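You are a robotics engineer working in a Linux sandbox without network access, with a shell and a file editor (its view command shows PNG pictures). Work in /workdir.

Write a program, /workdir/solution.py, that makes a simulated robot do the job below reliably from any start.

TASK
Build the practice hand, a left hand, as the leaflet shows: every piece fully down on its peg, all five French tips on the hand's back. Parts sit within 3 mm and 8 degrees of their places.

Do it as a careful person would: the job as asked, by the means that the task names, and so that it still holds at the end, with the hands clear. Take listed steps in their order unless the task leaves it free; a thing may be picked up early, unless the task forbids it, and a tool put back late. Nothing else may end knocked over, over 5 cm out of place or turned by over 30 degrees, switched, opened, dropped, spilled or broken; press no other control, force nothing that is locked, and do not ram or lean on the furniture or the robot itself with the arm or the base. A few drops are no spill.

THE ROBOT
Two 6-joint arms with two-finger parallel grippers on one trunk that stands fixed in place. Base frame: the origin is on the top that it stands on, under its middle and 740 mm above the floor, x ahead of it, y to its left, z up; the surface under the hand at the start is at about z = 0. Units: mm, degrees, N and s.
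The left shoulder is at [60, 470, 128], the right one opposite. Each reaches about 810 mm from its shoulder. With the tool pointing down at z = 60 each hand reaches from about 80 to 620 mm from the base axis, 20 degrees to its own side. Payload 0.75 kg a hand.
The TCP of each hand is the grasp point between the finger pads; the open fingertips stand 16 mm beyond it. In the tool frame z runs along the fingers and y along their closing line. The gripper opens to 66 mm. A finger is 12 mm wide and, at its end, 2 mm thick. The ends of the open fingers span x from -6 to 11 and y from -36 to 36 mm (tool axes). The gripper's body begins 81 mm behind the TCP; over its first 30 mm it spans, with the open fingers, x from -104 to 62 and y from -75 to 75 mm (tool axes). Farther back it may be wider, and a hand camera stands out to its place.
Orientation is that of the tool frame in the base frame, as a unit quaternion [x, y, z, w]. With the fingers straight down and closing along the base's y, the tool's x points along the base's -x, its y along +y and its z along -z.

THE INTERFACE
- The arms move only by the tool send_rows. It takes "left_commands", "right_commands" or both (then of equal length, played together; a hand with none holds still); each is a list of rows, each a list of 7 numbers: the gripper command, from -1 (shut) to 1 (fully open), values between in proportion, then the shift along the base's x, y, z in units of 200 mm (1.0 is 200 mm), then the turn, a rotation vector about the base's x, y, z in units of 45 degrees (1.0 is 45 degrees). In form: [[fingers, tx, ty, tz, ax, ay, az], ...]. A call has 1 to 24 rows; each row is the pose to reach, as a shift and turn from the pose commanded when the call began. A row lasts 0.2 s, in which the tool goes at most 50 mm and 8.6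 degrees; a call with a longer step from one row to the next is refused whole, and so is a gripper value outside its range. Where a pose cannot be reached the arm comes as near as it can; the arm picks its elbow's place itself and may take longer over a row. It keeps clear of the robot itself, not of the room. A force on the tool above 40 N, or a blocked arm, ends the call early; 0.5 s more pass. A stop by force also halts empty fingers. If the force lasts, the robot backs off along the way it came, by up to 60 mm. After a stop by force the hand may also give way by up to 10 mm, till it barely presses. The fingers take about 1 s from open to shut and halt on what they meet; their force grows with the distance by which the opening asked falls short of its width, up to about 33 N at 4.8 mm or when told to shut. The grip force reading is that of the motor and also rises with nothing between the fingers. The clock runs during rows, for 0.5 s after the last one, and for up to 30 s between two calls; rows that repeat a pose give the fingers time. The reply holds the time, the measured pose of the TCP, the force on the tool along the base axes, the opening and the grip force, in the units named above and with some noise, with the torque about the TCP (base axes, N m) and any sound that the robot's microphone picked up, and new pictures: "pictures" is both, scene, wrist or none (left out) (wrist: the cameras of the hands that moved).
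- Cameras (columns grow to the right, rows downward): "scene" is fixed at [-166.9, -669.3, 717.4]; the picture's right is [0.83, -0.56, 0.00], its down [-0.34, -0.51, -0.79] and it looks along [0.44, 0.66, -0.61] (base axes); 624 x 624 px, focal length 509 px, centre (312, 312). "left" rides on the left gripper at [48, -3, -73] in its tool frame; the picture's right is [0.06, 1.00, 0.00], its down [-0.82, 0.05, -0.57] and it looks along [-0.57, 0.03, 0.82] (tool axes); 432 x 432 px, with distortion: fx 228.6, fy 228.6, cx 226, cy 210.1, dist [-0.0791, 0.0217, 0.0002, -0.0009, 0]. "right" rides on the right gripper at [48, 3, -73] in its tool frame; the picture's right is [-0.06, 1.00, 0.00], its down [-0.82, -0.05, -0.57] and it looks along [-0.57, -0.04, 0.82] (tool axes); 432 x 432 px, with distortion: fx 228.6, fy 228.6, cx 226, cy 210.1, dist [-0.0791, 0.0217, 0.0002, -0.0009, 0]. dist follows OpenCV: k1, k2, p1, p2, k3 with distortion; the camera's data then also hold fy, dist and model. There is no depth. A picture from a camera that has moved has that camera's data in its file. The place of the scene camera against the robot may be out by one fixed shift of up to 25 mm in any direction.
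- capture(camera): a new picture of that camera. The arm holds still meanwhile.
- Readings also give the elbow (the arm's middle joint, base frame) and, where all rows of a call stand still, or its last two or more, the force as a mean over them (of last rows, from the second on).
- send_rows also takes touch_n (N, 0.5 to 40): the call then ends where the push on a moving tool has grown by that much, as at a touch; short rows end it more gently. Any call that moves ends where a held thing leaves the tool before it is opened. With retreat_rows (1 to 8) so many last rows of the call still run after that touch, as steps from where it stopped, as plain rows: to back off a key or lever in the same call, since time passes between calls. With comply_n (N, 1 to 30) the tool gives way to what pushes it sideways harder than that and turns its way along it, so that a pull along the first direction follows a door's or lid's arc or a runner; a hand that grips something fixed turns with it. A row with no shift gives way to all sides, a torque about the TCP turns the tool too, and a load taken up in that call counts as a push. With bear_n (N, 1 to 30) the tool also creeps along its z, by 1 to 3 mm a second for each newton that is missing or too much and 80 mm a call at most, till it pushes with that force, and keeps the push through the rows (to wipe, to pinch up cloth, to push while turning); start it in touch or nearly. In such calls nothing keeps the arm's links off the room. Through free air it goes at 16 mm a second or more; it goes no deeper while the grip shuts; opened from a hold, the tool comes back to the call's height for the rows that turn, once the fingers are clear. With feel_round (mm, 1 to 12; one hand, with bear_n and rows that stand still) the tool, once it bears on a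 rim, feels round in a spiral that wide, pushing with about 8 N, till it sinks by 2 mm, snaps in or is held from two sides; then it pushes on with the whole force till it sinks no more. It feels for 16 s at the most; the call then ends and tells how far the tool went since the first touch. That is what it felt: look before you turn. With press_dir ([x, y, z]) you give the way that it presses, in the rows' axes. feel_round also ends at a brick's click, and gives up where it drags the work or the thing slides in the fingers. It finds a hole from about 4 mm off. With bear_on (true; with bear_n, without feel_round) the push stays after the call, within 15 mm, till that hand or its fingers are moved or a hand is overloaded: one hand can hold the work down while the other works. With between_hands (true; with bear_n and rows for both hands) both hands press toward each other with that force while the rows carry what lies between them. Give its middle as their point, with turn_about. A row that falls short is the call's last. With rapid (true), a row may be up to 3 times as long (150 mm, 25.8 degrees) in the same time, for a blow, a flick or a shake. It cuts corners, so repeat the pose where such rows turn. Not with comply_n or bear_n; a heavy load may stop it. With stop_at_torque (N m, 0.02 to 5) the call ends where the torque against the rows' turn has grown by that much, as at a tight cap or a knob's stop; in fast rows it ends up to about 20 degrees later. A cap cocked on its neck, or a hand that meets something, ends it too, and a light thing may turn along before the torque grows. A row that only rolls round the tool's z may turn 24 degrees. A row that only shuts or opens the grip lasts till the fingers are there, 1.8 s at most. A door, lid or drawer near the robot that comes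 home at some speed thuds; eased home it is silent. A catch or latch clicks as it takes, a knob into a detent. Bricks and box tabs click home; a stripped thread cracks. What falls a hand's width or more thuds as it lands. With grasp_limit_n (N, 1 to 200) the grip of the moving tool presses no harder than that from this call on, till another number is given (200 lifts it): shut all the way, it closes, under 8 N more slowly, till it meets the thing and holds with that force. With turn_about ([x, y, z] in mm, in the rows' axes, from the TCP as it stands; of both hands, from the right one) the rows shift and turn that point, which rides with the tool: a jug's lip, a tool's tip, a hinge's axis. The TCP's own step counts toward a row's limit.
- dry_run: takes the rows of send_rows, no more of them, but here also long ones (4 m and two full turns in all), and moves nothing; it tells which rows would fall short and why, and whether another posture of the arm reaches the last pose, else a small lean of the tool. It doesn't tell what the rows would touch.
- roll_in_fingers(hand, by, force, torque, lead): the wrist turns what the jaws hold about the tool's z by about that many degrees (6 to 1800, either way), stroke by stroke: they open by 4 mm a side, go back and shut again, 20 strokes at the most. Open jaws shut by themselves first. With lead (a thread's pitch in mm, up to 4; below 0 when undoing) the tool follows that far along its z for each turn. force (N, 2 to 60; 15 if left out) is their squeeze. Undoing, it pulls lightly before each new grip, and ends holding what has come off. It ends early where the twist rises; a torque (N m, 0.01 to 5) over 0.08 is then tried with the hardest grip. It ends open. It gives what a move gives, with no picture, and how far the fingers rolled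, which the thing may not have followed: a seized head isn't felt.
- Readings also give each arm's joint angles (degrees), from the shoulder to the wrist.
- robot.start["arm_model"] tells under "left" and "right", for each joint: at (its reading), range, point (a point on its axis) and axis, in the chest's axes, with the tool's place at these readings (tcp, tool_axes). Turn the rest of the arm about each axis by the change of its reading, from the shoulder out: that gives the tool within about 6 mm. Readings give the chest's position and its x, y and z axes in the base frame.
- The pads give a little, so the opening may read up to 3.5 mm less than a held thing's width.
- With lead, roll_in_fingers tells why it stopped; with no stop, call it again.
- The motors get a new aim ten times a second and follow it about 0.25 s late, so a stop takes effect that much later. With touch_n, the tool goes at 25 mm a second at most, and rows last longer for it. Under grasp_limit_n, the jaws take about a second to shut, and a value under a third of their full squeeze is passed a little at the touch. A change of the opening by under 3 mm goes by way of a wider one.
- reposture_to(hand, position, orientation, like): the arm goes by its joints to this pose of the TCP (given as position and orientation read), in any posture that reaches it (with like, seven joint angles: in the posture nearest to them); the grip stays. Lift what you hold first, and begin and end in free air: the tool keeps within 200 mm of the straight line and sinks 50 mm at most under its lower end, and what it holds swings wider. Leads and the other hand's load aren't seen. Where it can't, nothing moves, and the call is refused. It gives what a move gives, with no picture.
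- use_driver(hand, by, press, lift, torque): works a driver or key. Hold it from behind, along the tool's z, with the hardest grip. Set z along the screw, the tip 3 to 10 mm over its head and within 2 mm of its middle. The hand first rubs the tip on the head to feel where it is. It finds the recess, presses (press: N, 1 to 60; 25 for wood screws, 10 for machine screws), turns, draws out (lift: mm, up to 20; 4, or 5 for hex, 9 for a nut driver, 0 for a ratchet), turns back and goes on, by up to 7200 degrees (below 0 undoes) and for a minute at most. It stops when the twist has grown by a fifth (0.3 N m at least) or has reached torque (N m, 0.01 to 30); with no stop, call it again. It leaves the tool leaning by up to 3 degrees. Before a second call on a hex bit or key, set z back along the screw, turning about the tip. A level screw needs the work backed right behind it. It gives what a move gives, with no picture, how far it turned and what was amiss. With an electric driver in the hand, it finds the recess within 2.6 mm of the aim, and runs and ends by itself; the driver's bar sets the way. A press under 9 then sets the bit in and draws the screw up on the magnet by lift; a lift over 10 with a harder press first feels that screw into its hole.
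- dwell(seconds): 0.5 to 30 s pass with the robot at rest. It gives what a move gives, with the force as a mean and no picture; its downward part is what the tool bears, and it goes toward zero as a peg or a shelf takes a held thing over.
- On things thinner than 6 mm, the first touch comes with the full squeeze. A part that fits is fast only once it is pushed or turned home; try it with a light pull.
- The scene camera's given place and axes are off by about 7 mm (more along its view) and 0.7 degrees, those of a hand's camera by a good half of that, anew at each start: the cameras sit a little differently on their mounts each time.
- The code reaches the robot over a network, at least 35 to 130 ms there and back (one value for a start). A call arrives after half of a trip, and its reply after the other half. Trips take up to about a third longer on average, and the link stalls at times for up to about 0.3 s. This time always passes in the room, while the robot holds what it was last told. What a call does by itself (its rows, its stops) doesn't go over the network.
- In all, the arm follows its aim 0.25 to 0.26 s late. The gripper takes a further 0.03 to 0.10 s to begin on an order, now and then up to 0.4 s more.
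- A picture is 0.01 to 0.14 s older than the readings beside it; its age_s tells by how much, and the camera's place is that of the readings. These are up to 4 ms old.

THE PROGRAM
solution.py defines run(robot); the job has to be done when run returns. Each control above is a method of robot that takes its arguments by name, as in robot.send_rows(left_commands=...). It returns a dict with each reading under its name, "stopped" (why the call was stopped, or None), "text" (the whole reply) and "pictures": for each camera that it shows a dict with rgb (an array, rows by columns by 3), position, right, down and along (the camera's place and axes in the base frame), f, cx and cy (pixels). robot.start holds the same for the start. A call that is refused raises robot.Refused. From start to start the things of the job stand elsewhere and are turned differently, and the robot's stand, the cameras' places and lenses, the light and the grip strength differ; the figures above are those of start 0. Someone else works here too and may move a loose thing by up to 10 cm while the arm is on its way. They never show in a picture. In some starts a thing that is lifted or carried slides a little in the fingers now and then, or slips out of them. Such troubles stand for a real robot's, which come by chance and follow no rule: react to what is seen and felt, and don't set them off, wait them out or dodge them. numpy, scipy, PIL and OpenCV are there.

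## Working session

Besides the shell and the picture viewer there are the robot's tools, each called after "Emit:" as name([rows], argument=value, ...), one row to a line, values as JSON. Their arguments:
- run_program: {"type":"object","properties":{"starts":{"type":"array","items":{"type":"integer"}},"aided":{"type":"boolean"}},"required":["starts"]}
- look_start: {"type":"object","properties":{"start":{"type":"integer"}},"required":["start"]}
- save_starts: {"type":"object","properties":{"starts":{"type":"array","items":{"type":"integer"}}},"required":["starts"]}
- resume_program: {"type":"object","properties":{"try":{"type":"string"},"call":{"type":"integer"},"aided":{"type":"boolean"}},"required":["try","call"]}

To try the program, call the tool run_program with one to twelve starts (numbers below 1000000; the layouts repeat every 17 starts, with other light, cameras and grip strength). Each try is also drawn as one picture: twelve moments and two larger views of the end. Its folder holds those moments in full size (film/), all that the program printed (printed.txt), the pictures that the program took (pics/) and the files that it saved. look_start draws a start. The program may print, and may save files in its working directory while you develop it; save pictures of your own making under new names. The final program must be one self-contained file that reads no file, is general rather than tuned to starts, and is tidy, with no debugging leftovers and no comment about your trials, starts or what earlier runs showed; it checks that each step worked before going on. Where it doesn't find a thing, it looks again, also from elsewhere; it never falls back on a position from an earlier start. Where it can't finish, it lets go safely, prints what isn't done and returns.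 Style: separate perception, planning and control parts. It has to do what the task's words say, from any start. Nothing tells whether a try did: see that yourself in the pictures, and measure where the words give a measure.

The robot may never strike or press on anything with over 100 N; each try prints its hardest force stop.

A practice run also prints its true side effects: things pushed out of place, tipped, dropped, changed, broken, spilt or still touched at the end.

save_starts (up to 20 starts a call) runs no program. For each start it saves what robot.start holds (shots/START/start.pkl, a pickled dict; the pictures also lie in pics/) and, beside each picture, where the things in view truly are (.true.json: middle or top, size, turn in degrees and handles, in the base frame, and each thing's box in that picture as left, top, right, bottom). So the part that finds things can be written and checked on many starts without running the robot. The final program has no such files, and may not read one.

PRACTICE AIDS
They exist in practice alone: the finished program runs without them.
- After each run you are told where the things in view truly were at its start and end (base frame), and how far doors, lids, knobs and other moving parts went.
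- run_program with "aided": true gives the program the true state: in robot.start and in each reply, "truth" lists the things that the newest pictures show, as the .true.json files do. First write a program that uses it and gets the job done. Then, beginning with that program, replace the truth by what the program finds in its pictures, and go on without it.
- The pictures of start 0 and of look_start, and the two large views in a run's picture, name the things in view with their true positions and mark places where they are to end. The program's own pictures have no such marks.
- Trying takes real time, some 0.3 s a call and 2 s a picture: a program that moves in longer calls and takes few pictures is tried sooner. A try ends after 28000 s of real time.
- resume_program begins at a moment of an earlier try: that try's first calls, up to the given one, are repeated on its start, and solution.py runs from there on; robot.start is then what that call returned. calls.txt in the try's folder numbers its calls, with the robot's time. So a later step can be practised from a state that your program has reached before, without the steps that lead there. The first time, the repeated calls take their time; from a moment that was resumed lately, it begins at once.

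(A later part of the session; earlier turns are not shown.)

```bash
cd /workdir; ls; wc -l src/*.py
```

```text
dev
pics
runs
shots
solution.py
src
src_027
src_028
src_pre_tidy
start0
   146 src/a_geometry.py
   176 src/b_models.py
   183 src/c_tracing.py
   209 src/d_belief.py
   121 src/e_world.py
   365 src/f_finding.py
   217 src/g_space.py
    52 src/h_looks.py
   301 src/i_grasps.py
   210 src/k_control.py
   312 src/m_moves.py
   126 src/n_scout.py
   257 src/p_job.py
  2675 total
```

```bash
cd /workdir; grep -n "" runs/029_start120/full.txt | sed -n 1,400p | cut -c1-220 | awk 'NR>0' | grep -n -i -E "no way|STOP|tipp|refuge" | head -30
```

```text
110:110:[23]     TOUCH stopped in row 1 (right hand): the force on the tool changed by as much as was asked; the commanded pose now lies on the row's line, as far along as the tool go
113:113:[23]     TOUCH stopped in row 2 (right hand): the force on the tool changed by as much as was asked; the commanded pose now lies on the row's line, as far along as the tool go
145:145:[31]     TROUBLE the right arm was stopped: the held thing left the tool (test) [ 362. -120.  174.]
223:223:[44]     TOUCH stopped in row 2 (right hand): the force on the tool changed by as much as was asked; the commanded pose now lies on the row's line, as far along as the tool go
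256:256:[49]     TROUBLE the left arm was stopped: the held thing left the tool (test) [  88. -143.  147.]
289:289:[56]     no way [ 82.  27.  91.  26. 114.  33.] [ 87.  62.  93.  57. 161.  35.] [2, -100]
290:290:[56]     TROUBLE the right arm finds no way [  24. -155.  124.]
291:291:[56]     STOP stopped in row 22 (right hand): the force on the tool passed its limit at 55 N (the readings are from after the stop); the commanded pose is now the measured on
```

```bash
cd /workdir; sed -n 255,330p runs/029_start120/full.txt | cut -c1-260
```

```text
[49]     LETGO [  41. -154.  105.]
[49]     TROUBLE the left arm was stopped: the held thing left the tool (test) [  88. -143.  147.]
[49] STATE 10 541 278
[49]     palm 270 12 6742 0.86
[49]     palm 90 316 6118 0.27
[49]     palm 90 140 6111 0.26
[49]     palm 270 192 5882 0.20
[50] STATE 11 570 287
[50]     as known 0.82
[51] MOVE palm palm [  24. -133.   14.] False right 2.2 True
[52]       seen 0.72 peg 0.76
[52]       1.82 0.66 23.5
[52] INCH right 0 65.632 23.28 103.478 32.208 81.406 -134.185 -1.0 1.0 -1.0 -1.0 1.0 -1.0 1.46 0.0 1.988 0.0 -2.712 0.0 0.45 0.0 0.48 -0.0 -0.27 -0.0 1.25 -0.028 1.964 -0.115 -2.841 0.078
[52]       2.14 0.01 10.4
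[52] INCH right 0 66.882 23.252 105.441 32.093 78.565 -134.108 1.0 1.0 1.0 -1.0 -1.0 -1.0 0.784 0.0 0.777 0.0 -1.059 0.0 0.0 0.0 0.0 -0.0 -0.0 -0.0 0.539 0.021 0.89 0.098 -1.029 -0.135
[52]       1.40 -0.81 4.4
[52] INCH right 0 67.422 23.273 106.331 32.191 77.535 -134.243 1.0 1.0 1.0 -1.0 -1.0 -1.0 0.434 0.0 0.251 0.0 -0.464 0.0 0.0 0.0 0.0 -0.0 -0.0 -0.0 0.786 0.02 0.345 -0.043 -0.698 0.061
[52]       -0.50 0.26 -0.0
[53]       seen 0.59 peg 0.62
[53]       -0.64 0.11 12.2
[53] INCH right 0 68.208 23.305 106.68 32.15 76.824 -134.19 1.0 1.0 1.0 -1.0 -1.0 -1.0 0.744 0.0 1.084 0.0 -1.801 0.0 0.0 0.0 0.0 -0.0 -0.0 -0.0 0.481 0.084 0.833 0.002 -1.336 0.047
[53]       0.22 -0.32 6.5
[53] INCH right 0 68.689 23.389 107.512 32.153 75.488 -134.143 1.0 1.0 1.0 -1.0 -1.0 -1.0 0.467 0.0 0.516 0.0 -0.913 0.0 0.0 0.0 0.0 -0.0 -0.0 -0.0 0.593 -0.004 0.322 -0.051 -0.834 -0.015
[53]       -0.42 0.81 3.0
[53] INCH right 0 69.282 23.386 107.835 32.102 74.654 -134.158 1.0 1.0 1.0 -1.0 -1.0 -1.0 0.111 0.0 0.326 0.0 -0.412 0.0 0.0 0.0 0.0 -0.0 -0.0 -0.0 0.003 -0.096 0.419 -0.006 -0.367 -0.047
[53]       -0.08 -0.38 1.7
[53] INCH right 0 69.285 23.289 108.253 32.096 74.287 -134.206 1.0 1.0 1.0 -1.0 -1.0 -1.0 0.136 0.0 0.124 0.0 -0.293 0.0 0.0 0.0 0.0 -0.0 -0.0 -0.0 0.147 0.052 0.165 -0.055 -0.23 0.063
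[53]       -0.02 -0.72 0.2
[53]     grasp -0.0 -0.7 -0.3 -0.8 0.2 0.7
[53]     width 7.8 of 8.4
[54]       held 0 0.56
[55]     hold -1.2 -0.2 -1.2 -0.0 0.1 1.2
[55]       held 8 0.53 0.57 0.21 -0.07 -0.08 -0.09 -0.10 -0.12 0.59 -0.03 -0.09 -0.07 -0.08 -0.07 -0.10 -0.12 -0.13 0.04 -0.06
[56]     askew 68.9 29.1 37.2 60.6 57.5 -45.3 4.0
[56]     no way [ 82.  27.  91.  26. 114.  33.] [ 87.  62.  93.  57. 161.  35.] [2, -100]
[56]     TROUBLE the right arm finds no way [  24. -155.  124.]
[56]     STOP stopped in row 22 (right hand): the force on the tool passed its limit at 55 N (the readings are from after the stop); the commanded pose is now the measured on
[56] STATE 12 654 318
[56]     palm None 280 5880 0.80
[57] STATE 13 681 328
[57]     as known 0.83
[58] MOVE palm palm [  87. -115.   46.] True left 1.8 seat
[59]       seen 0.87 peg 0.78
[59]       -0.57 -3.25 26.1
[59] INCH left 0 87.35 44.51 44.697 0.025 84.364 12.324 -0.853 -1.0 1.0 0.886 -1.0 1.0 0.186 0.0 3.011 0.0 -3.682 0.0 0.45 -0.0 0.0 0.0 -0.0 0.0 0.382 -0.116 3.349 -0.122 -4.2 0.232
[59]       -0.52 0.67 9.8
[59] INCH left 0 87.732 44.394 48.045 -0.097 80.164 12.556 1.0 -1.0 1.0 0.886 -1.0 1.0 -0.059 0.0 1.142 0.0 -1.353 0.0 -0.45 -0.0 0.0 0.0 -0.0 0.0 -0.125 0.097 0.716 -0.004 -0.978 -0.032
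[59]       -0.67 -0.45 5.1
[59] INCH left 0 87.607 44.49 48.761 -0.101 79.186 12.524 -1.0 -1.0 1.0 0.886 -1.0 1.0 0.0 0.0 0.603 0.0 -0.672 0.0 -0.0 -0.0 0.0 0.0 -0.0 0.0 0.021 0.064 0.552 -0.003 -0.616 0.022
[59]       -0.08 -0.23 1.7
[60]       seen 0.82 peg 0.74
[60]       -0.14 -0.47 13.7
[60] INCH left 0 87.617 44.525 49.366 -0.103 78.545 12.536 -1.0 -1.0 1.0 0.886 -1.0 1.0 0.0 0.0 1.601 0.0 -2.106 0.0 -0.0 -0.0 0.0 0.0 -0.0 0.0 0.014 0.04 1.473 -0.144 -2.074 0.132
[60]       -0.51 -0.52 5.7
[60] INCH left 0 87.631 44.565 50.839 -0.247 76.472 12.668 -1.0 -1.0 1.0 0.886 -1.0 1.0 0.03 0.0 0.677 0.0 -0.833 0.0 0.45 -0.0 0.0 0.0 -0.0 0.0 -0.021 -0.111 0.279 0.154 -0.344 -0.046
[60]       -0.62 -0.13 5.4
[60] INCH left 0 87.61 44.454 51.118 -0.093 76.128 12.622 1.0 -1.0 1.0 0.886 -1.0 1.0 0.005 0.0 0.636 0.0 -0.749 0.0 0.0 -0.0 0.0 0.0 -0.0 0.0 0.01 -0.026 0.3 0.044 -0.684 0.003
[60]       -1.68 0.35 4.1
[60] INCH left 0 87.62 44.428 51.418 -0.048 75.444 12.624 1.0 -1.0 1.0 0.886 -1.0 1.0 -0.0 0.0 0.487 0.0 -0.342 0.0 0.0 -0.0 0.0 0.0 -0.0 0.0 0.041 0.066 0.666 -0.007 -0.732 0.043
[60]       -0.77 0.74 0.1
[60] INCH left 0 87.661 44.494 52.084 -0.055 74.713 12.667 1.0 -1.0 1.0 0.886 -1.0 1.0 -0.042 0.0 0.011 0.0 0.147 0.0 -0.45 -0.0 0.0 0.0 0.27 0.0 -0.134 -0.042 0.468 0.159 0.292 -0.003
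[60]       2.50 -0.50 -1.8
[60] INCH left 0 87.527 44.452 52.553 0.104 75.005 12.664 -1.0 -1.0 1.0 0.886 1.0 1.0 0.0 0.0 -0.154 0.0 -0.261 0.0 -0.0 -0.0 -0.48 0.0 -0.27 0.0 -0.09 0.071 -0.336 -0.031 -0.219 -0.084
[60]       0.03 -1.18 -0.9
[60] INCH left 0 87.437 44.523 52.217 0.073 74.786 12.58 -1.0 -1.0 -1.0 0.886 -1.0 1.0 0.08 0.0 0.0 0.0 -0.04 0.0 0.45 -0.0 -0.0 0.0 -0.0 0.0 0.211 -0.054 0.058 -0.214 -0.149 0.252
[60]       -0.21 0.23 -0.6
[60]     grasp -0.2 0.2 -0.6 -0.2 -0.3 0.6
[60]     width 25.1 of 29.2
[61]       held 0 0.66
[62]     hold 1.9 0.1 -0.4 0.1 0.3 -0.8
[62]     helper [ 0.74  0.62 -0.28] -0.74
[62]       held 0 0.71
[63]     askew 0.5 0.7 2.5 41.5 -0.6 0.1 -0.6
[63]     askew 0.5 0.7 2.5 41.5 -0.6 0.1 -0.6
[63]       0.71 2.47 11.5
[63] INCH left 0 55.822 25.897 63.835 6.863 83.213 -32.374 -1.0 -1.0 1.0 1.0 -1.0 -1.0 0.14 0.0 1.304 0.0 -1.037 0.0 0.45 -0.0 0.0 0.0 -0.0 -0.0 0.267 0.011 1.029 0.162 -0.845 -0.184
```

```bash
cd /workdir; cat src/m_moves.py
```

```text
class Lost(Trouble):
    """A piece is not where it was believed to be."""


class Shaken(Trouble):
    """The pieces on the stand are not as they were believed to be."""


class Worker:
    """One arm that finds its way round the room and handles pieces."""

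    def __init__(self, robot, world, hand):
        self.world, self.hand, self.tool, self.arm = world, hand, world.tools[hand], Arm(robot, world, hand)
        self.home = joints_for(hand, shift(270, -420 * SIDE[hand], 290) @ facing(0, 0))

    @property
    def held(self):
        return next((thing for thing in self.world.things if thing.parent is self.tool), None)

    def grips(self):
        return self.held is not None and self.arm.opening > 2.5

    def load(self):
        return Shell([(HULLS[self.held.kind], self.held.local)]) if self.held else None

    def expect(self, stopped):
        if stopped:
            raise Trouble(f"the {self.hand} arm was stopped: {stopped}")

    def travel(self, joints, opening=None, space=None, patient=False):
        """Goes there, and sets the jaws, if there is a free way."""
        arm, space, load = self.arm, space or Space(self.world, self.hand), self.load()
        opening = arm.asked if opening is None else opening
        early = opening <= arm.asked or space.room(arm.joints, opening) > 8
        if abs(joints - arm.joints).max() > 2.5 * DEG:
            widest = max(arm.opening, opening * early)
            path = Router(space, arm.joints, joints, widest, load).path(patient)
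            if path is None:
                return False
            arm.asked = opening if early else arm.asked
            self.expect(arm.follow(space.paced(arm.joints, path, widest, load)))
            if abs(joints - arm.joints).max() > 4 * DEG:
                log("    short", ((joints - arm.joints) / DEG).round(), (joints / DEG).round(), arm.reply["text"][:300])  #dbg
                raise Trouble(f"the {self.hand} arm fell short")
        if arm.asked != opening:
            arm.fingers(opening)
        return True

    def go(self, joints, opening=None):
        if not in_range(joints) or not self.travel(joints, opening, patient=True):
            log("    no way", (self.arm.joints / DEG).round(), (joints / DEG).round(), [round(Space(self.world, self.hand).room(q, self.arm.asked, self.load())) for q in (self.arm.joints, joints)])  #dbg
            raise Trouble(f"the {self.hand} arm finds no way")

    def park(self):
        self.go(self.home)

    def face(self, target, distance, wish, lowest=0.0, room=15.0):
        """Goes to where the camera sees a point, if it can."""
        space = Space(self.world, self.hand)
        postures = list(itertools.islice(viewpoints(self.world, space, target, distance, wish, lowest, room), 3))
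        attempts = [(joints, False) for joints in postures] + [(joints, True) for joints in postures[:1]]
        return any(self.travel(joints, OPEN, space, patient) for joints, patient in attempts)

    def line_up(self, approach, height):
        """Turns the tool till the approach will end square to its goal."""
        space = Space(self.world, self.hand, parked=True)
        for _ in range(2):
            log(f"    askew {approach.askew() / DEG:.1f}", tw(approach.offset()), level=2)  #dbg
            if approach.askew() > 12 * DEG:
                self.go(approach.entry(height))
            elif approach.askew() > 1.8 * DEG:
                self.expect(self.arm.follow([approach.entry(height)], pace=12))
        if space.room(approach.end(), self.arm.opening) < -1.5:
            raise Trouble(f"the {self.held.kind} sits badly in the jaws")

    def views(self, helper=None):
        """New views from this hand and from the helper's."""
        views = [worker.arm.look() for worker in (self, helper) if worker]
        self.world.forget_views()
        if self.held and not self.grips():
            raise Lost(f"the {self.held.kind} has slipped out of the jaws")
        return views

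    def observe(self, stages, helper=None):
        """Looks and corrects the belief. Returns the views."""
        views = self.views(helper)
        self.world.check(views, stages)
        keep(views)  #dbg
        self.last = views  #dbg
        return views

    def take(self, piece, transfer):
        """Grips a loose piece and lifts it."""
        grasp, grip = transfer.grasp, shift(*PAD) @ turn(0, np.pi)
        planned = transfer.start.pose @ grasp.pose @ grip
        spot = carry(grasp.pose, PAD)
        approach = Approach(self.arm, lambda: grip, lambda: make_pose(planned[:3, :3], carry(piece.pose, spot)))
        approach.keep_clear(Space(self.world, self.hand, [piece]), transfer.openings[0], (BACK, 24, 13))
        self.go(approach.entry(BACK), transfer.openings[0])
        piece.loosen(spread(1, 0, 0, 1))
        last = (-0.5, 1, 1) if grasp.width < 13 else (0, 1, 1.5)
        for stages, (height, tolerance, slack) in ((MEDIUM, (12, 2, 4)), (FINE, last)):
            views = self.observe(stages)
            log(f"      seen {agreement(views, piece):.2f} peg {agreement(views, piece, 100):.2f}", level=2)  #dbg
            if agreement(views, piece) < 0.35:
                raise Lost(f"the {piece.kind} is no longer there")
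            approach.close_in(height, tolerance, slack)
        log("    grasp", tw(approach.offset()))  #dbg
        if np.linalg.norm(approach.offset()[:3]) > 3:
            raise Trouble(f"the jaws did not get round the {piece.kind}")
        self.arm.fingers(0)
        log(f"    width {self.arm.opening} of {grasp.width:.1f}")  #dbg
        if not max(-7, 2.5 - grasp.width) < self.arm.opening - grasp.width < 4:
            raise Lost(f"the jaws did not close on the {piece.kind}")
        piece.put(self.tool, inverse(self.tool.pose) @ piece.pose, spread(1, 1, 2, 4), shift(*spot))
        self.observe(FINE)
        self.lift(transfer)

    def lift(self, transfer):
        """Raises the gripped piece. If it then swings down in the jaws, it is put back."""
        piece, station, gripped = self.held, transfer.start, self.held.local
        aside = shift(*(piece.pose - station.pose)[:2, 3])
        grip = inverse(aside @ station.pose) @ self.tool.pose
        way = [aside @ pose @ grip for pose in (station.pose, *station.way)]
        self.expect(self.arm.glide(*way[1:], pace=15 if len(way) == 2 else 5))
        self.check_hold()
        log("    hold", tw(twist_of(inverse(shift(*PAD)) @ piece.local @ transfer.grasp.pose @ shift(*PAD))))  #dbg
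        if not (stands(station.pose) or stands(piece.pose)) and gap_between(gripped, piece.local)[1] > 10 * DEG:
            self.arm.glide(*way[-2::-1], pace=6, touch_n=15)
            self.arm.fingers(transfer.openings[0])
            piece.put(None, station.pose, spread(3, 0.5, 1, 5))
            raise Trouble(f"the {piece.kind} hangs too heavily on this grasp")

    def check_hold(self, helper=None):
        """Measures anew how the piece sits in the jaws."""
        views = self.views(helper)
        score = refit_held(self.world, views, self.held)
        keep(views)  #dbg
        if score < 0.3:
            raise Lost(f"the {self.held.kind} is not seen in the jaws")

    def lift_off(self, station):
        """Raises the held piece if it is at or just over a station."""
        x, y, z = (inverse(station.way[-1]) @ self.held.pose)[:3, 3]
        if station.seat and np.hypot(x, y) < 20 and z < 0:
            with contextlib.suppress(Trouble):
                self.arm.glide(shift(*-z * station.pose[:3, 2]) @ self.tool.pose, pace=6)

    def back_off(self):
        """Draws the jaws straight back, unless that would bring the arm up against something."""
        space, back = Space(self.world, self.hand), self.tool.pose @ shift(z=-BACK)
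        here = space.room(self.arm.joints, self.arm.opening)
        if space.room(self.tool.readings_for(back), self.arm.opening) > min(here, 0) - 3:
            self.expect(self.arm.glide(back))

    def put_down(self, transfer, sure=True):
        """Sets the held piece on a free spot. Unless sure of the hold, it goes by feel."""
        piece, station = self.held, transfer.end
        level = inverse(station.pose) @ shift(*carry(station.pose, MIDDLES[piece.kind]))
        approach = Approach(self.arm, lambda: piece.local @ level, lambda: station.pose @ level)
        approach.keep_clear(Space(self.world, self.hand), self.arm.opening, (25, 15, 8))
        self.go(approach.entry(25))
        if sure:
            self.check_hold()
            self.line_up(approach, 25)
        approach.close_in(3, 2.5)
        approach.press(4)
        log("    down", tw(approach.offset()))  #dbg
        pose = shift(*approach.offset()[:2]) @ station.pose
        self.arm.fingers(transfer.openings[1])
        piece.put(None, pose, spread(2, 0.3, 0.5, 4))
        self.back_off()

    def shove(self, transfer):
        """Pushes a piece along the floor with shut jaws."""
        start, end = (station.pose @ transfer.grasp.pose for station in (transfer.start, transfer.end))
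        self.go(self.tool.readings_for(start @ shift(z=-BACK)), 0)
        if not self.arm.glide(start, pace=6, touch_n=17):
            self.arm.glide(end, pace=6, touch_n=17)
            self.arm.glide(blend(self.tool.pose, start, 0.15))
        self.back_off()


class Fitting:
    """Pushes a held piece down on its peg, while the other arm's camera watches from the side."""
    AIMS = [(0, 0)] * 4 + [(0.9, 0), (-0.9, 0), (0, 0.9), (0, -0.9)]

    def __init__(self, worker, other, seat, transfer):
        self.world, self.worker, self.other, self.seat, self.transfer = worker.world, worker, other, seat, transfer
        self.piece, self.aim, self.helper, self.ways = worker.held, (0, 0), None, []
        self.place = seat.place @ turn(2, np.pi * (gap_between(seat.pose, transfer.end.pose)[1] > 90 * DEG))
        self.approach = Approach(worker.arm, lambda: self.piece.local, self.goal)

    def goal(self):
        """On the peg, and as little twisted against the stand as the peg's play allows."""
        pose = self.seat.parent.pose @ self.place
        return pose @ shift(*self.aim) @ turn(2, -np.clip(self.seat.twist(pose), -2 * DEG, 2 * DEG))

    def place_on_seat(self):
        return (inverse(self.seat.pose) @ self.piece.pose)[:3, 3]

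    def look(self, doubt, rattle):
        """Looks from both sides, allowing for so much movement of the piece and of those on the stand."""
        self.piece.loosen(doubt)
        self.world.rattle(rattle)
        views = self.worker.observe(MEDIUM if rattle > 0.2 else FINE, self.helper)
        log("      seen", *[f"{agreement([view], self.piece):.2f}" for view in views], level=2)  #dbg
        log("    seen ", tw(twist_of(inverse(self.seat.parent.pose @ self.place) @ self.piece.pose)), f"{agreement(views, self.seat.parent):.2f}", level=2)  #dbg
        return views

    def look_at_peg(self, doubt, rattle):
        """The same, while the piece hovers. Makes sure of the one below it, and tells how well the piece was seen."""
        views = self.look(doubt, rattle)
        for stages in (MEDIUM, COARSE):
            if agreement(views, self.seat.parent) < 0.35:
                self.world.stand.loosen(spread(2, 0, 0, 3))
                self.world.rattle(1.0)
                self.world.check(views, stages)
                log("    refit", f"{agreement(views, self.seat.parent):.2f}")  #dbg
        if agreement(views, self.seat.parent) < 0.2:
            raise Shaken(f"the {self.seat.below.name} is not seen in its place")
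        return agreement(views, self.piece)

    def post_helper(self):
        """Brings the other camera to where it sees the peg across this one's line of sight, and not as before."""
        world, mouth = self.world, carry(self.seat.pose, (0, 0, self.seat.depth + 4))
        across = unit(np.cross(mouth - world.cameras[self.worker.hand].pose[:3, 3], (0, 0, 1)))
        step = mouth - self.piece.pose[:3, 3]
        clear = unhidden(world, mouth, [self.piece, self.seat.parent], 70 * DEG, self.worker.hand, step)

        def wish(way):
            return clear(way) + 4 * max(0, 0.6 - abs(way @ across)) + 4 * sameness(way, self.ways)
        if any(self.other.face(mouth, distance, wish, 60, 25) for distance in (190, 240, 300)):
            self.helper = self.other
            self.ways.append(unit(mouth - world.cameras[self.other.hand].pose[:3, 3]))
            log("    helper", self.ways[-1].round(2), f"{self.ways[-1] @ across:.2f}", level=2)  #dbg

    def arrive(self):
        worker, seat, approach, high = self.worker, self.seat, self.approach, self.seat.depth + 27
        approach.keep_clear(Space(self.world, worker.hand), worker.arm.opening, (high, high - 8, high - 15))
        if seat.rise > high + 1:
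            worker.go(worker.tool.readings_for(self.transfer.end.way[-1] @ inverse(self.piece.local)))
            worker.check_hold()
            worker.expect(worker.arm.glide(worker.tool.pose_at(approach.entry(high)), touch_n=20))
        else:
            worker.go(approach.entry(high))
        self.post_helper()
        self.world.rattle(0.3)
        worker.check_hold(self.helper)
        worker.line_up(approach, high)
        approach.close_in(seat.depth + 12, 1.5, 4)
        if self.look_at_peg(spread(0.3, 0.3, 1, 1), 0.15) < 0.45:
            worker.check_hold(self.helper)

    def try_on(self):
        """Centres the piece over the peg and presses. Tells whether it went well on."""
        approach, depth = self.approach, self.seat.depth
        if approach.askew() > 2.2 * DEG:
            approach.close_in(depth + 10, 3, 4)
            self.worker.line_up(approach, depth + 12)
        approach.close_in(depth + 4, 1.0, 2.5)
        self.look_at_peg(spread(0.2, 0.2, 0.5, 0.5), 0.15)
        approach.close_in(depth + 2.5, 0.7, 2)
        log("    gate ", tw(approach.offset()), bool(self.helper))  #dbg
        for force in (6, 8, 12, 16):
            approach.press(force)
            x, y, z = approach.offset()[:3]
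            log("    felt ", tw(approach.offset()), bool(approach.arm.reply["stopped"]))  #dbg
            if z < 1.2 or abs(z - depth) < 1.3 and (force > 6 or np.hypot(x, y) > 1):
                break
        self.look(spread(0.5, 1.5, 2, 2), 0.6)
        x, y, z = self.place_on_seat()
        if z < 0.5 * depth or z < 2 and np.hypot(x, y) < 1.3:
            return True
        approach.inch((0, 0, depth + 6 - z), 30)
        self.world.rattle(0.4)
        return False

    def release(self):
        """Lets go. A piece that then does not sit square and fully down is gripped again and set right."""
        worker, piece, seat = self.worker, self.piece, self.seat
        for again in (True, True, False):
            worker.arm.fingers(self.transfer.openings[1])
            before = twist_of(inverse(seat.parent.pose @ self.place) @ piece.pose)
            piece.put(seat.parent, self.place, spread(0.5 if seat.depth else 1.5, 2, 1.2, 3))
            self.world.belief.mean[piece.slot] = before * (0.5, 0.5, 0.5, 0, 0, 0.5)
            self.look(np.zeros(6), 0.4)
            if self.place_on_seat()[2] < -2.5:
                piece.put(seat.parent, self.place, FINGER_PLAY)
            log("    left ", tw(twist_of(inverse(self.place) @ piece.local)), f"{agreement(worker.last, piece):.2f} {seat.twist(piece.pose) / DEG:.1f}")  #dbg
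            (x, y, z), twist = self.place_on_seat(), seat.twist(piece.pose)
            if z < 1.5 and np.hypot(x, y) < 2 and abs(twist) < 4 * DEG or not again:
                break
            worker.arm.fingers(0)
            piece.put(worker.tool, inverse(worker.tool.pose) @ piece.pose, spread(0.5, 0.5, 1, 2))
            if abs(twist) > 3 * DEG:
                worker.expect(worker.arm.glide(piece.pose @ turn(2, -twist) @ inverse(piece.local)))
            self.approach.press(16)
        worker.back_off()
        if agreement(self.look(spread(0.2, 0.5, 0.5, 1), 0.3), piece) < 0.3:
            raise Shaken(f"the {piece.kind} is not seen in its place")

    def carry_out(self):
        self.arrive()
        for n, self.aim in enumerate(self.AIMS):
            if n % 3 == 2:
                self.post_helper()
            if self.try_on():
                return self.release()
        raise Trouble(f"the {self.piece.kind} does not go on")
```

```bash
cd /workdir; cat src/p_job.py
```

```text
# ========================================================================================= the job


class Seat:
    """The place of a piece on the one below it, which is given by its seat."""

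    def __init__(self, name, kind, below, place, depth, rise=38.0):
        self.name, self.kind, self.below, self.place, self.depth, self.rise = name, kind, below, place, depth, rise
        self.piece, self.tries, self.sweeps = None, 0, 0

    @property
    def parent(self):
        return self.below.piece

    @property
    def pose(self):
        return (self.parent or self.below).pose @ self.place

    @property
    def ideal(self):
        """The pose that it would have if no peg had any play."""
        return self.below.ideal @ self.place if self.below else self.piece.pose

    def twist(self, pose):
        """The angle about the peg from the ideal pose, or from that turned round."""
        return wrap(yaw_of(inverse(self.ideal) @ pose), np.pi)

    def fill(self, piece):
        self.piece = piece
        if gap_between(self.place, piece.local)[1] > 90 * DEG:
            piece.turn_round()

    def fault(self):
        """What is wrong here, if anything."""
        if self.piece is None:
            return "is not on"
        far, angle = gap_between(self.place, self.piece.local)
        return "does not sit right" if far > 3 or max(angle, abs(self.twist(self.piece.pose))) > 8 * DEG else None


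def leaflet_seats(stand):
    """The seats in the leaflet's order."""
    base, fingers = Seat("base", "stand", None, None, 0), ("little", "ring", "middle", "index")
    base.piece = stand
    wrist = Seat("wrist piece", "wrist piece", base, shift(z=18), 18, 45)
    cuff = Seat("cuff", "cuff", base, shift(z=17.8), 0, 85)
    palm = Seat("palm", "palm", wrist, shift(z=44), 18, 45)
    thumb = Seat("thumb joint", "thumb joint", palm, THUMB_ROOT, 12)
    longs = [Seat(f"{name} finger's long joint", "long joint", palm, place, 11)
             for name, place in zip(fingers, KNUCKLES)]
    shorts = [Seat(f"{name} finger's short joint", "short joint", below, shift(z=36), 11)
              for name, below in zip(fingers, longs)]
    tips = [Seat(f"{name} fingertip", "fingertip", below, shift(z=21), 11) for name, below in zip(fingers, shorts)]
    return [wrist, cuff, palm, thumb, *longs, *shorts, Seat("thumb tip", "thumb tip", thumb, shift(z=28), 12), *tips]


class Job:
    """Decides what to do next, and deals with what goes wrong."""
    TRIES_A_SEAT, SWEEPS_A_SEAT, SECONDS = 24, 3, 7000

    def __init__(self, robot):
        self.world = World(robot.start)
        self.workers = {hand: Worker(robot, self.world, hand) for hand in HANDS}
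        self.scout = Scout(robot, self.world, self.workers)
        self.seats, self.astray, self.transfer, self.shaken = [], [], None, False

    def empty_seats(self):
        return [seat for seat in self.seats if seat.piece is None]

    def fresh_look(self, piece):
        """What stands in a loose piece's place, seen from close by; or None."""
        place, found = piece.middle, self.scout.inspect(piece)
        if found is None and len(self.world.loose()) < len(self.empty_seats()):
            self.astray.append(place)
        return found

    def find(self, seat):
        """A loose piece for this seat, freshly looked at; or None, after a step of the search for one."""
        loose, kind = self.world.loose(), seat.kind
        pieces = [piece for piece in loose if piece.kind == kind]
        spare = [piece for piece in loose if sum(other.kind == piece.kind for other in loose) >
                 sum(empty.kind == piece.kind for empty in self.empty_seats())]
        doubtful = [piece for piece in spare if not piece.inspected]
        if self.astray:
            self.scout.search(self.astray.pop())
        elif pieces:
            handiest = min(pieces, key=lambda piece: (piece.failures // 2, not piece.under_way, not stands(piece.pose)))
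            found = self.fresh_look(handiest)
            return found if found and found.kind == kind else None
        elif doubtful:
            self.fresh_look(min(doubtful, key=lambda piece: stands(piece.pose)))
        else:
            seat.sweeps += 1
            self.astray += self.scout.search_everywhere()
        return None

    def move(self, piece, transfer, seat=None):
        """Carries out a transfer. If that fails, the hand is freed again."""
        log("MOVE", seat and seat.name, piece.kind, piece.middle.round(), stands(piece.pose), transfer.hand, f"{transfer.cost:.1f}", "seat" if transfer.end.seat else stands(transfer.end.pose))  #dbg
        worker, piece.under_way, self.transfer = self.scout.alone(transfer.hand), seat is not None, transfer
        station = transfer.start
        try:
            worker.take(piece, transfer)
            station = transfer.end
            if transfer.end.seat:
                Fitting(worker, self.workers[OTHER[worker.hand]], seat, transfer).carry_out()
            else:
                worker.put_down(transfer)
        except TROUBLES as trouble:
            bug(trouble)  #dbg
            print(f"{seat.name if seat else piece.kind}: {trouble}")
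            log("    TROUBLE", trouble, worker.tool.pose[:3, 3].round())  #dbg
            piece.failures += 1
            self.world.setbacks[transfer.hand].append(station.pose @ transfer.grasp.pose)
            at_seat = station.seat and np.linalg.norm((piece.pose - station.pose)[:3, 3]) < 50
            self.shaken = isinstance(trouble, Shaken) or at_seat and not worker.grips()
            self.free_hand(piece, isinstance(trouble, Lost))
        finally:
            if seat and piece.parent is seat.parent and piece in self.world.things:
                seat.fill(piece)

    def free_hand(self, piece, lost):
        """Puts down what the hand still grips, draws it back and notes where to look for a lost piece."""
        transfer, worker = self.transfer, self.workers[self.transfer.hand]
        worker.arm.fingers(worker.arm.asked)
        if worker.grips():
            worker.lift_off(transfer.end)
            with contextlib.suppress(Trouble):
                self.scout.alone(worker.hand)
            refuge = None if lost else Planner(self.world, piece).refuge(worker.hand, transfer.grasp.slipped(piece))
            for way, sure in ((refuge, True), (refuge, False), (transfer.undone(), False)):
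                if way and worker.grips():
                    with contextlib.suppress(Trouble):
                        worker.put_down(way, sure)
        if lost or worker.held:
            self.astray.append(piece.middle)
            self.world.remove(piece)
        if worker.arm.asked == 0 or Space(self.world, worker.hand).room(worker.arm.joints, worker.arm.opening) < 15:
            worker.arm.fingers(max(worker.arm.asked, transfer.openings[0]))
            with contextlib.suppress(Trouble):
                worker.back_off()

    def free_hands(self):
        for worker in self.workers.values():
            if worker.held:
                self.free_hand(worker.held, False)

    def set_aside(self, piece):
        """Moves a loose piece to a free spot, if it can."""
        piece = self.fresh_look(piece)
        transfer = piece and Planner(self.world, piece).aside(self.empty_seats())
        if transfer:
            self.move(piece, transfer)

    def shove(self, piece):
        """Pushes a piece toward the open table, if it can."""
        transfer = Planner(self.world, piece).shove()
        if transfer:
            log("SHOVE", piece.kind, piece.middle.round(), transfer.hand, (transfer.end.pose - piece.pose)[:2, 3].round(), f"{transfer.cost:.1f}")  #dbg
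            self.scout.alone(transfer.hand).shove(transfer)
            piece.put(None, blend(piece.pose, transfer.end.pose, 0.7), spread(5, 0, 0, 10))

    def hemmed_in(self):
        """A loose piece that the growing hand would put out of reach; or None."""
        for piece in self.world.loose():
            seats = self.empty_seats()
            last = max([0] + [n for n, seat in enumerate(seats) if seat.kind == piece.kind])
            if last and piece.failures < 3 and np.linalg.norm((piece.pose - self.world.stand.pose)[:2, 3]) < 200:
                if not Planner(self.world, piece, seats[:last]).can_take() and Planner(self.world, piece).can_take():
                    return piece
        return None

    def advance(self, seat):
        """Brings a piece onto the seat, or a step nearer to it."""
        piece = self.hemmed_in()
        if piece:
            piece.failures += 1
            return self.set_aside(piece)
        piece = self.find(seat)
        transfer = piece and Planner(self.world, piece).to_seat(seat)
        if transfer:
            self.move(piece, transfer, seat)
        elif piece:
            log("NOPLAN", piece.kind, piece.middle.round())  #dbg
            piece.failures += 2
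            others = [other for other in self.world.loose() if other is not piece]
            gaps = [np.linalg.norm(other.middle - piece.middle) for other in others]
            if min(gaps, default=np.inf) < 110 and piece.failures < 5:
                self.set_aside(others[np.argmin(gaps)])
            else:
                self.shove(piece)
        return None

    def review(self):
        """Looks over the hand, and brings the seats in line with what is seen on them."""
        world, views = self.world, self.scout.look_at_hand(self.world.stand)
        world.stand.loosen(spread(3, 0, 0, 4) * self.shaken)
        world.rattle(0.6)
        world.check(views, COARSE if self.shaken else MEDIUM)
        self.shaken = False
        for seat in self.empty_seats():
            if seat.parent and seat.tries:
                seat.piece = sits_on(world, views, seat)
        world.check(views, FINE)
        filled = [seat for seat in self.seats if seat.piece]
        keep(views)  #dbg
        log("REVIEW", len(views), *[f"{agreement(views, seat.piece):.2f}" for seat in filled])  #dbg
        log("TWIST", *[f"{seat.twist(seat.piece.pose) / DEG:.0f}" for seat in filled])  #dbg
        for seat in reversed(filled) if len(views) > 1 else ():
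            if agreement(views, seat.piece) < 0.25 and not any(thing.parent is seat.piece for thing in world.things):
                self.astray.append(seat.piece.middle)
                world.remove(seat.piece)
                seat.piece = None

    def next_seat(self):
        """The first empty seat that is not given up; or None."""
        return next((seat for seat in self.empty_seats()
                     if seat.parent and seat.tries < self.TRIES_A_SEAT and seat.sweeps < self.SWEEPS_A_SEAT), None)

    def build(self):
        self.scout.survey()
        self.seats = leaflet_seats(self.world.stand)
        while self.next_seat() and max(worker.arm.reply["clock"] for worker in self.workers.values()) < self.SECONDS:
            seat = self.next_seat()
            seat.tries += 1
            try:
                self.free_hands()
                self.advance(seat)
                if self.shaken or not self.next_seat():
                    self.review()
            except TROUBLES as trouble:
                bug(trouble)  #dbg
                print(f"{seat.name}: {trouble}")
                log("    TROUBLE2", trouble)  #dbg
                self.world.forget_views()

    def finish(self):
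        """Leaves both hands open and clear, and says what is not done."""
        with contextlib.suppress(*TROUBLES):
            self.free_hands()
        for worker in self.workers.values():
            with contextlib.suppress(*TROUBLES):
                worker.go(worker.home, OPEN)
        faults = [f"the {seat.name} {seat.fault()}" for seat in self.seats if seat.fault()]
        if faults or not self.seats:
            print("Not done: " + ("; ".join(faults) or "the whole hand"))
        else:
            print("The practice hand is built.")


def run(robot):
    job = Job(robot)
    try:
        job.build()
    except TROUBLES as trouble:
        print(f"Giving up: {trouble}")
    job.finish()
```

```bash
cd /workdir; cat dev/pick.py | head -40; ls runs/029_start120 | head -30; ls runs/029_start120/pics | wc -l; grep -n "" runs/029_start120/calls.txt | sed -n 300,322p | cut -c1-200
```

```text
import sys,cv2,numpy as np
# pick.py run n1 n2 ... [-s scale] [-c cols] : stacks overlays into /tmp/p.jpg
a=sys.argv[1:]; s=1.0; c=1
if '-s' in a: i=a.index('-s'); s=float(a[i+1]); del a[i:i+2]
if '-c' in a: i=a.index('-c'); c=int(a[i+1]); del a[i:i+2]
ims=[]
for n in a[1:]:
    im=cv2.imread(f'/workdir/runs/{a[0]}/v{int(n):03d}.jpg'); im=cv2.resize(im,None,fx=s,fy=s,interpolation=cv2.INTER_AREA); cv2.putText(im,n,(5,22),0,.8,(0,255,255),2); ims.append(im)
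h=max(i.shape[0] for i in ims); w=max(i.shape[1] for i in ims)
ims=[cv2.copyMakeBorder(i,0,h-i.shape[0],0,w-i.shape[1],0) for i in ims]
while len(ims)%c: ims.append(np.zeros_like(ims[0]))
cv2.imwrite('/tmp/p.jpg',np.vstack([np.hstack(ims[i:i+c]) for i in range(0,len(ims),c)]))
adv1.pkl
adv10.pkl
adv11.pkl
adv12.pkl
adv13.pkl
adv2.pkl
adv3.pkl
adv4.pkl
adv5.pkl
adv6.pkl
adv7.pkl
adv8.pkl
adv9.pkl
calls.txt
end.pkl
film
film.png
full.txt
pics
printed.txt
solution.py
v001.jpg
v002.jpg
v003.jpg
v004.jpg
v005.jpg
v006.jpg
v007.jpg
v008.jpg
v009.jpg
266
300:300 597.0 s send_rows
301:301 597.8 s send_rows
302:302 598.7 s send_rows
303:303 600.1 s send_rows
304:304 601.0 s send_rows
305:305 606.1 s send_rows
306:306 610.8 s send_rows
307:307 611.6 s send_rows
308:308 618.5 s send_rows
309:309 623.6 s send_rows
310:310 625.8 s send_rows
311:311 626.7 s send_rows
312:312 629.4 s send_rows
313:313 635.9 s send_rows
314:314 640.9 s send_rows
315:315 646.0 s send_rows
316:316 650.9 s send_rows
317:317 652.1 s send_rows
318:318 653.6 s send_rows
319:319 659.6 s send_rows
320:320 660.6 s send_rows
321:321 661.5 s send_rows
322:322 666.8 s send_rows
```

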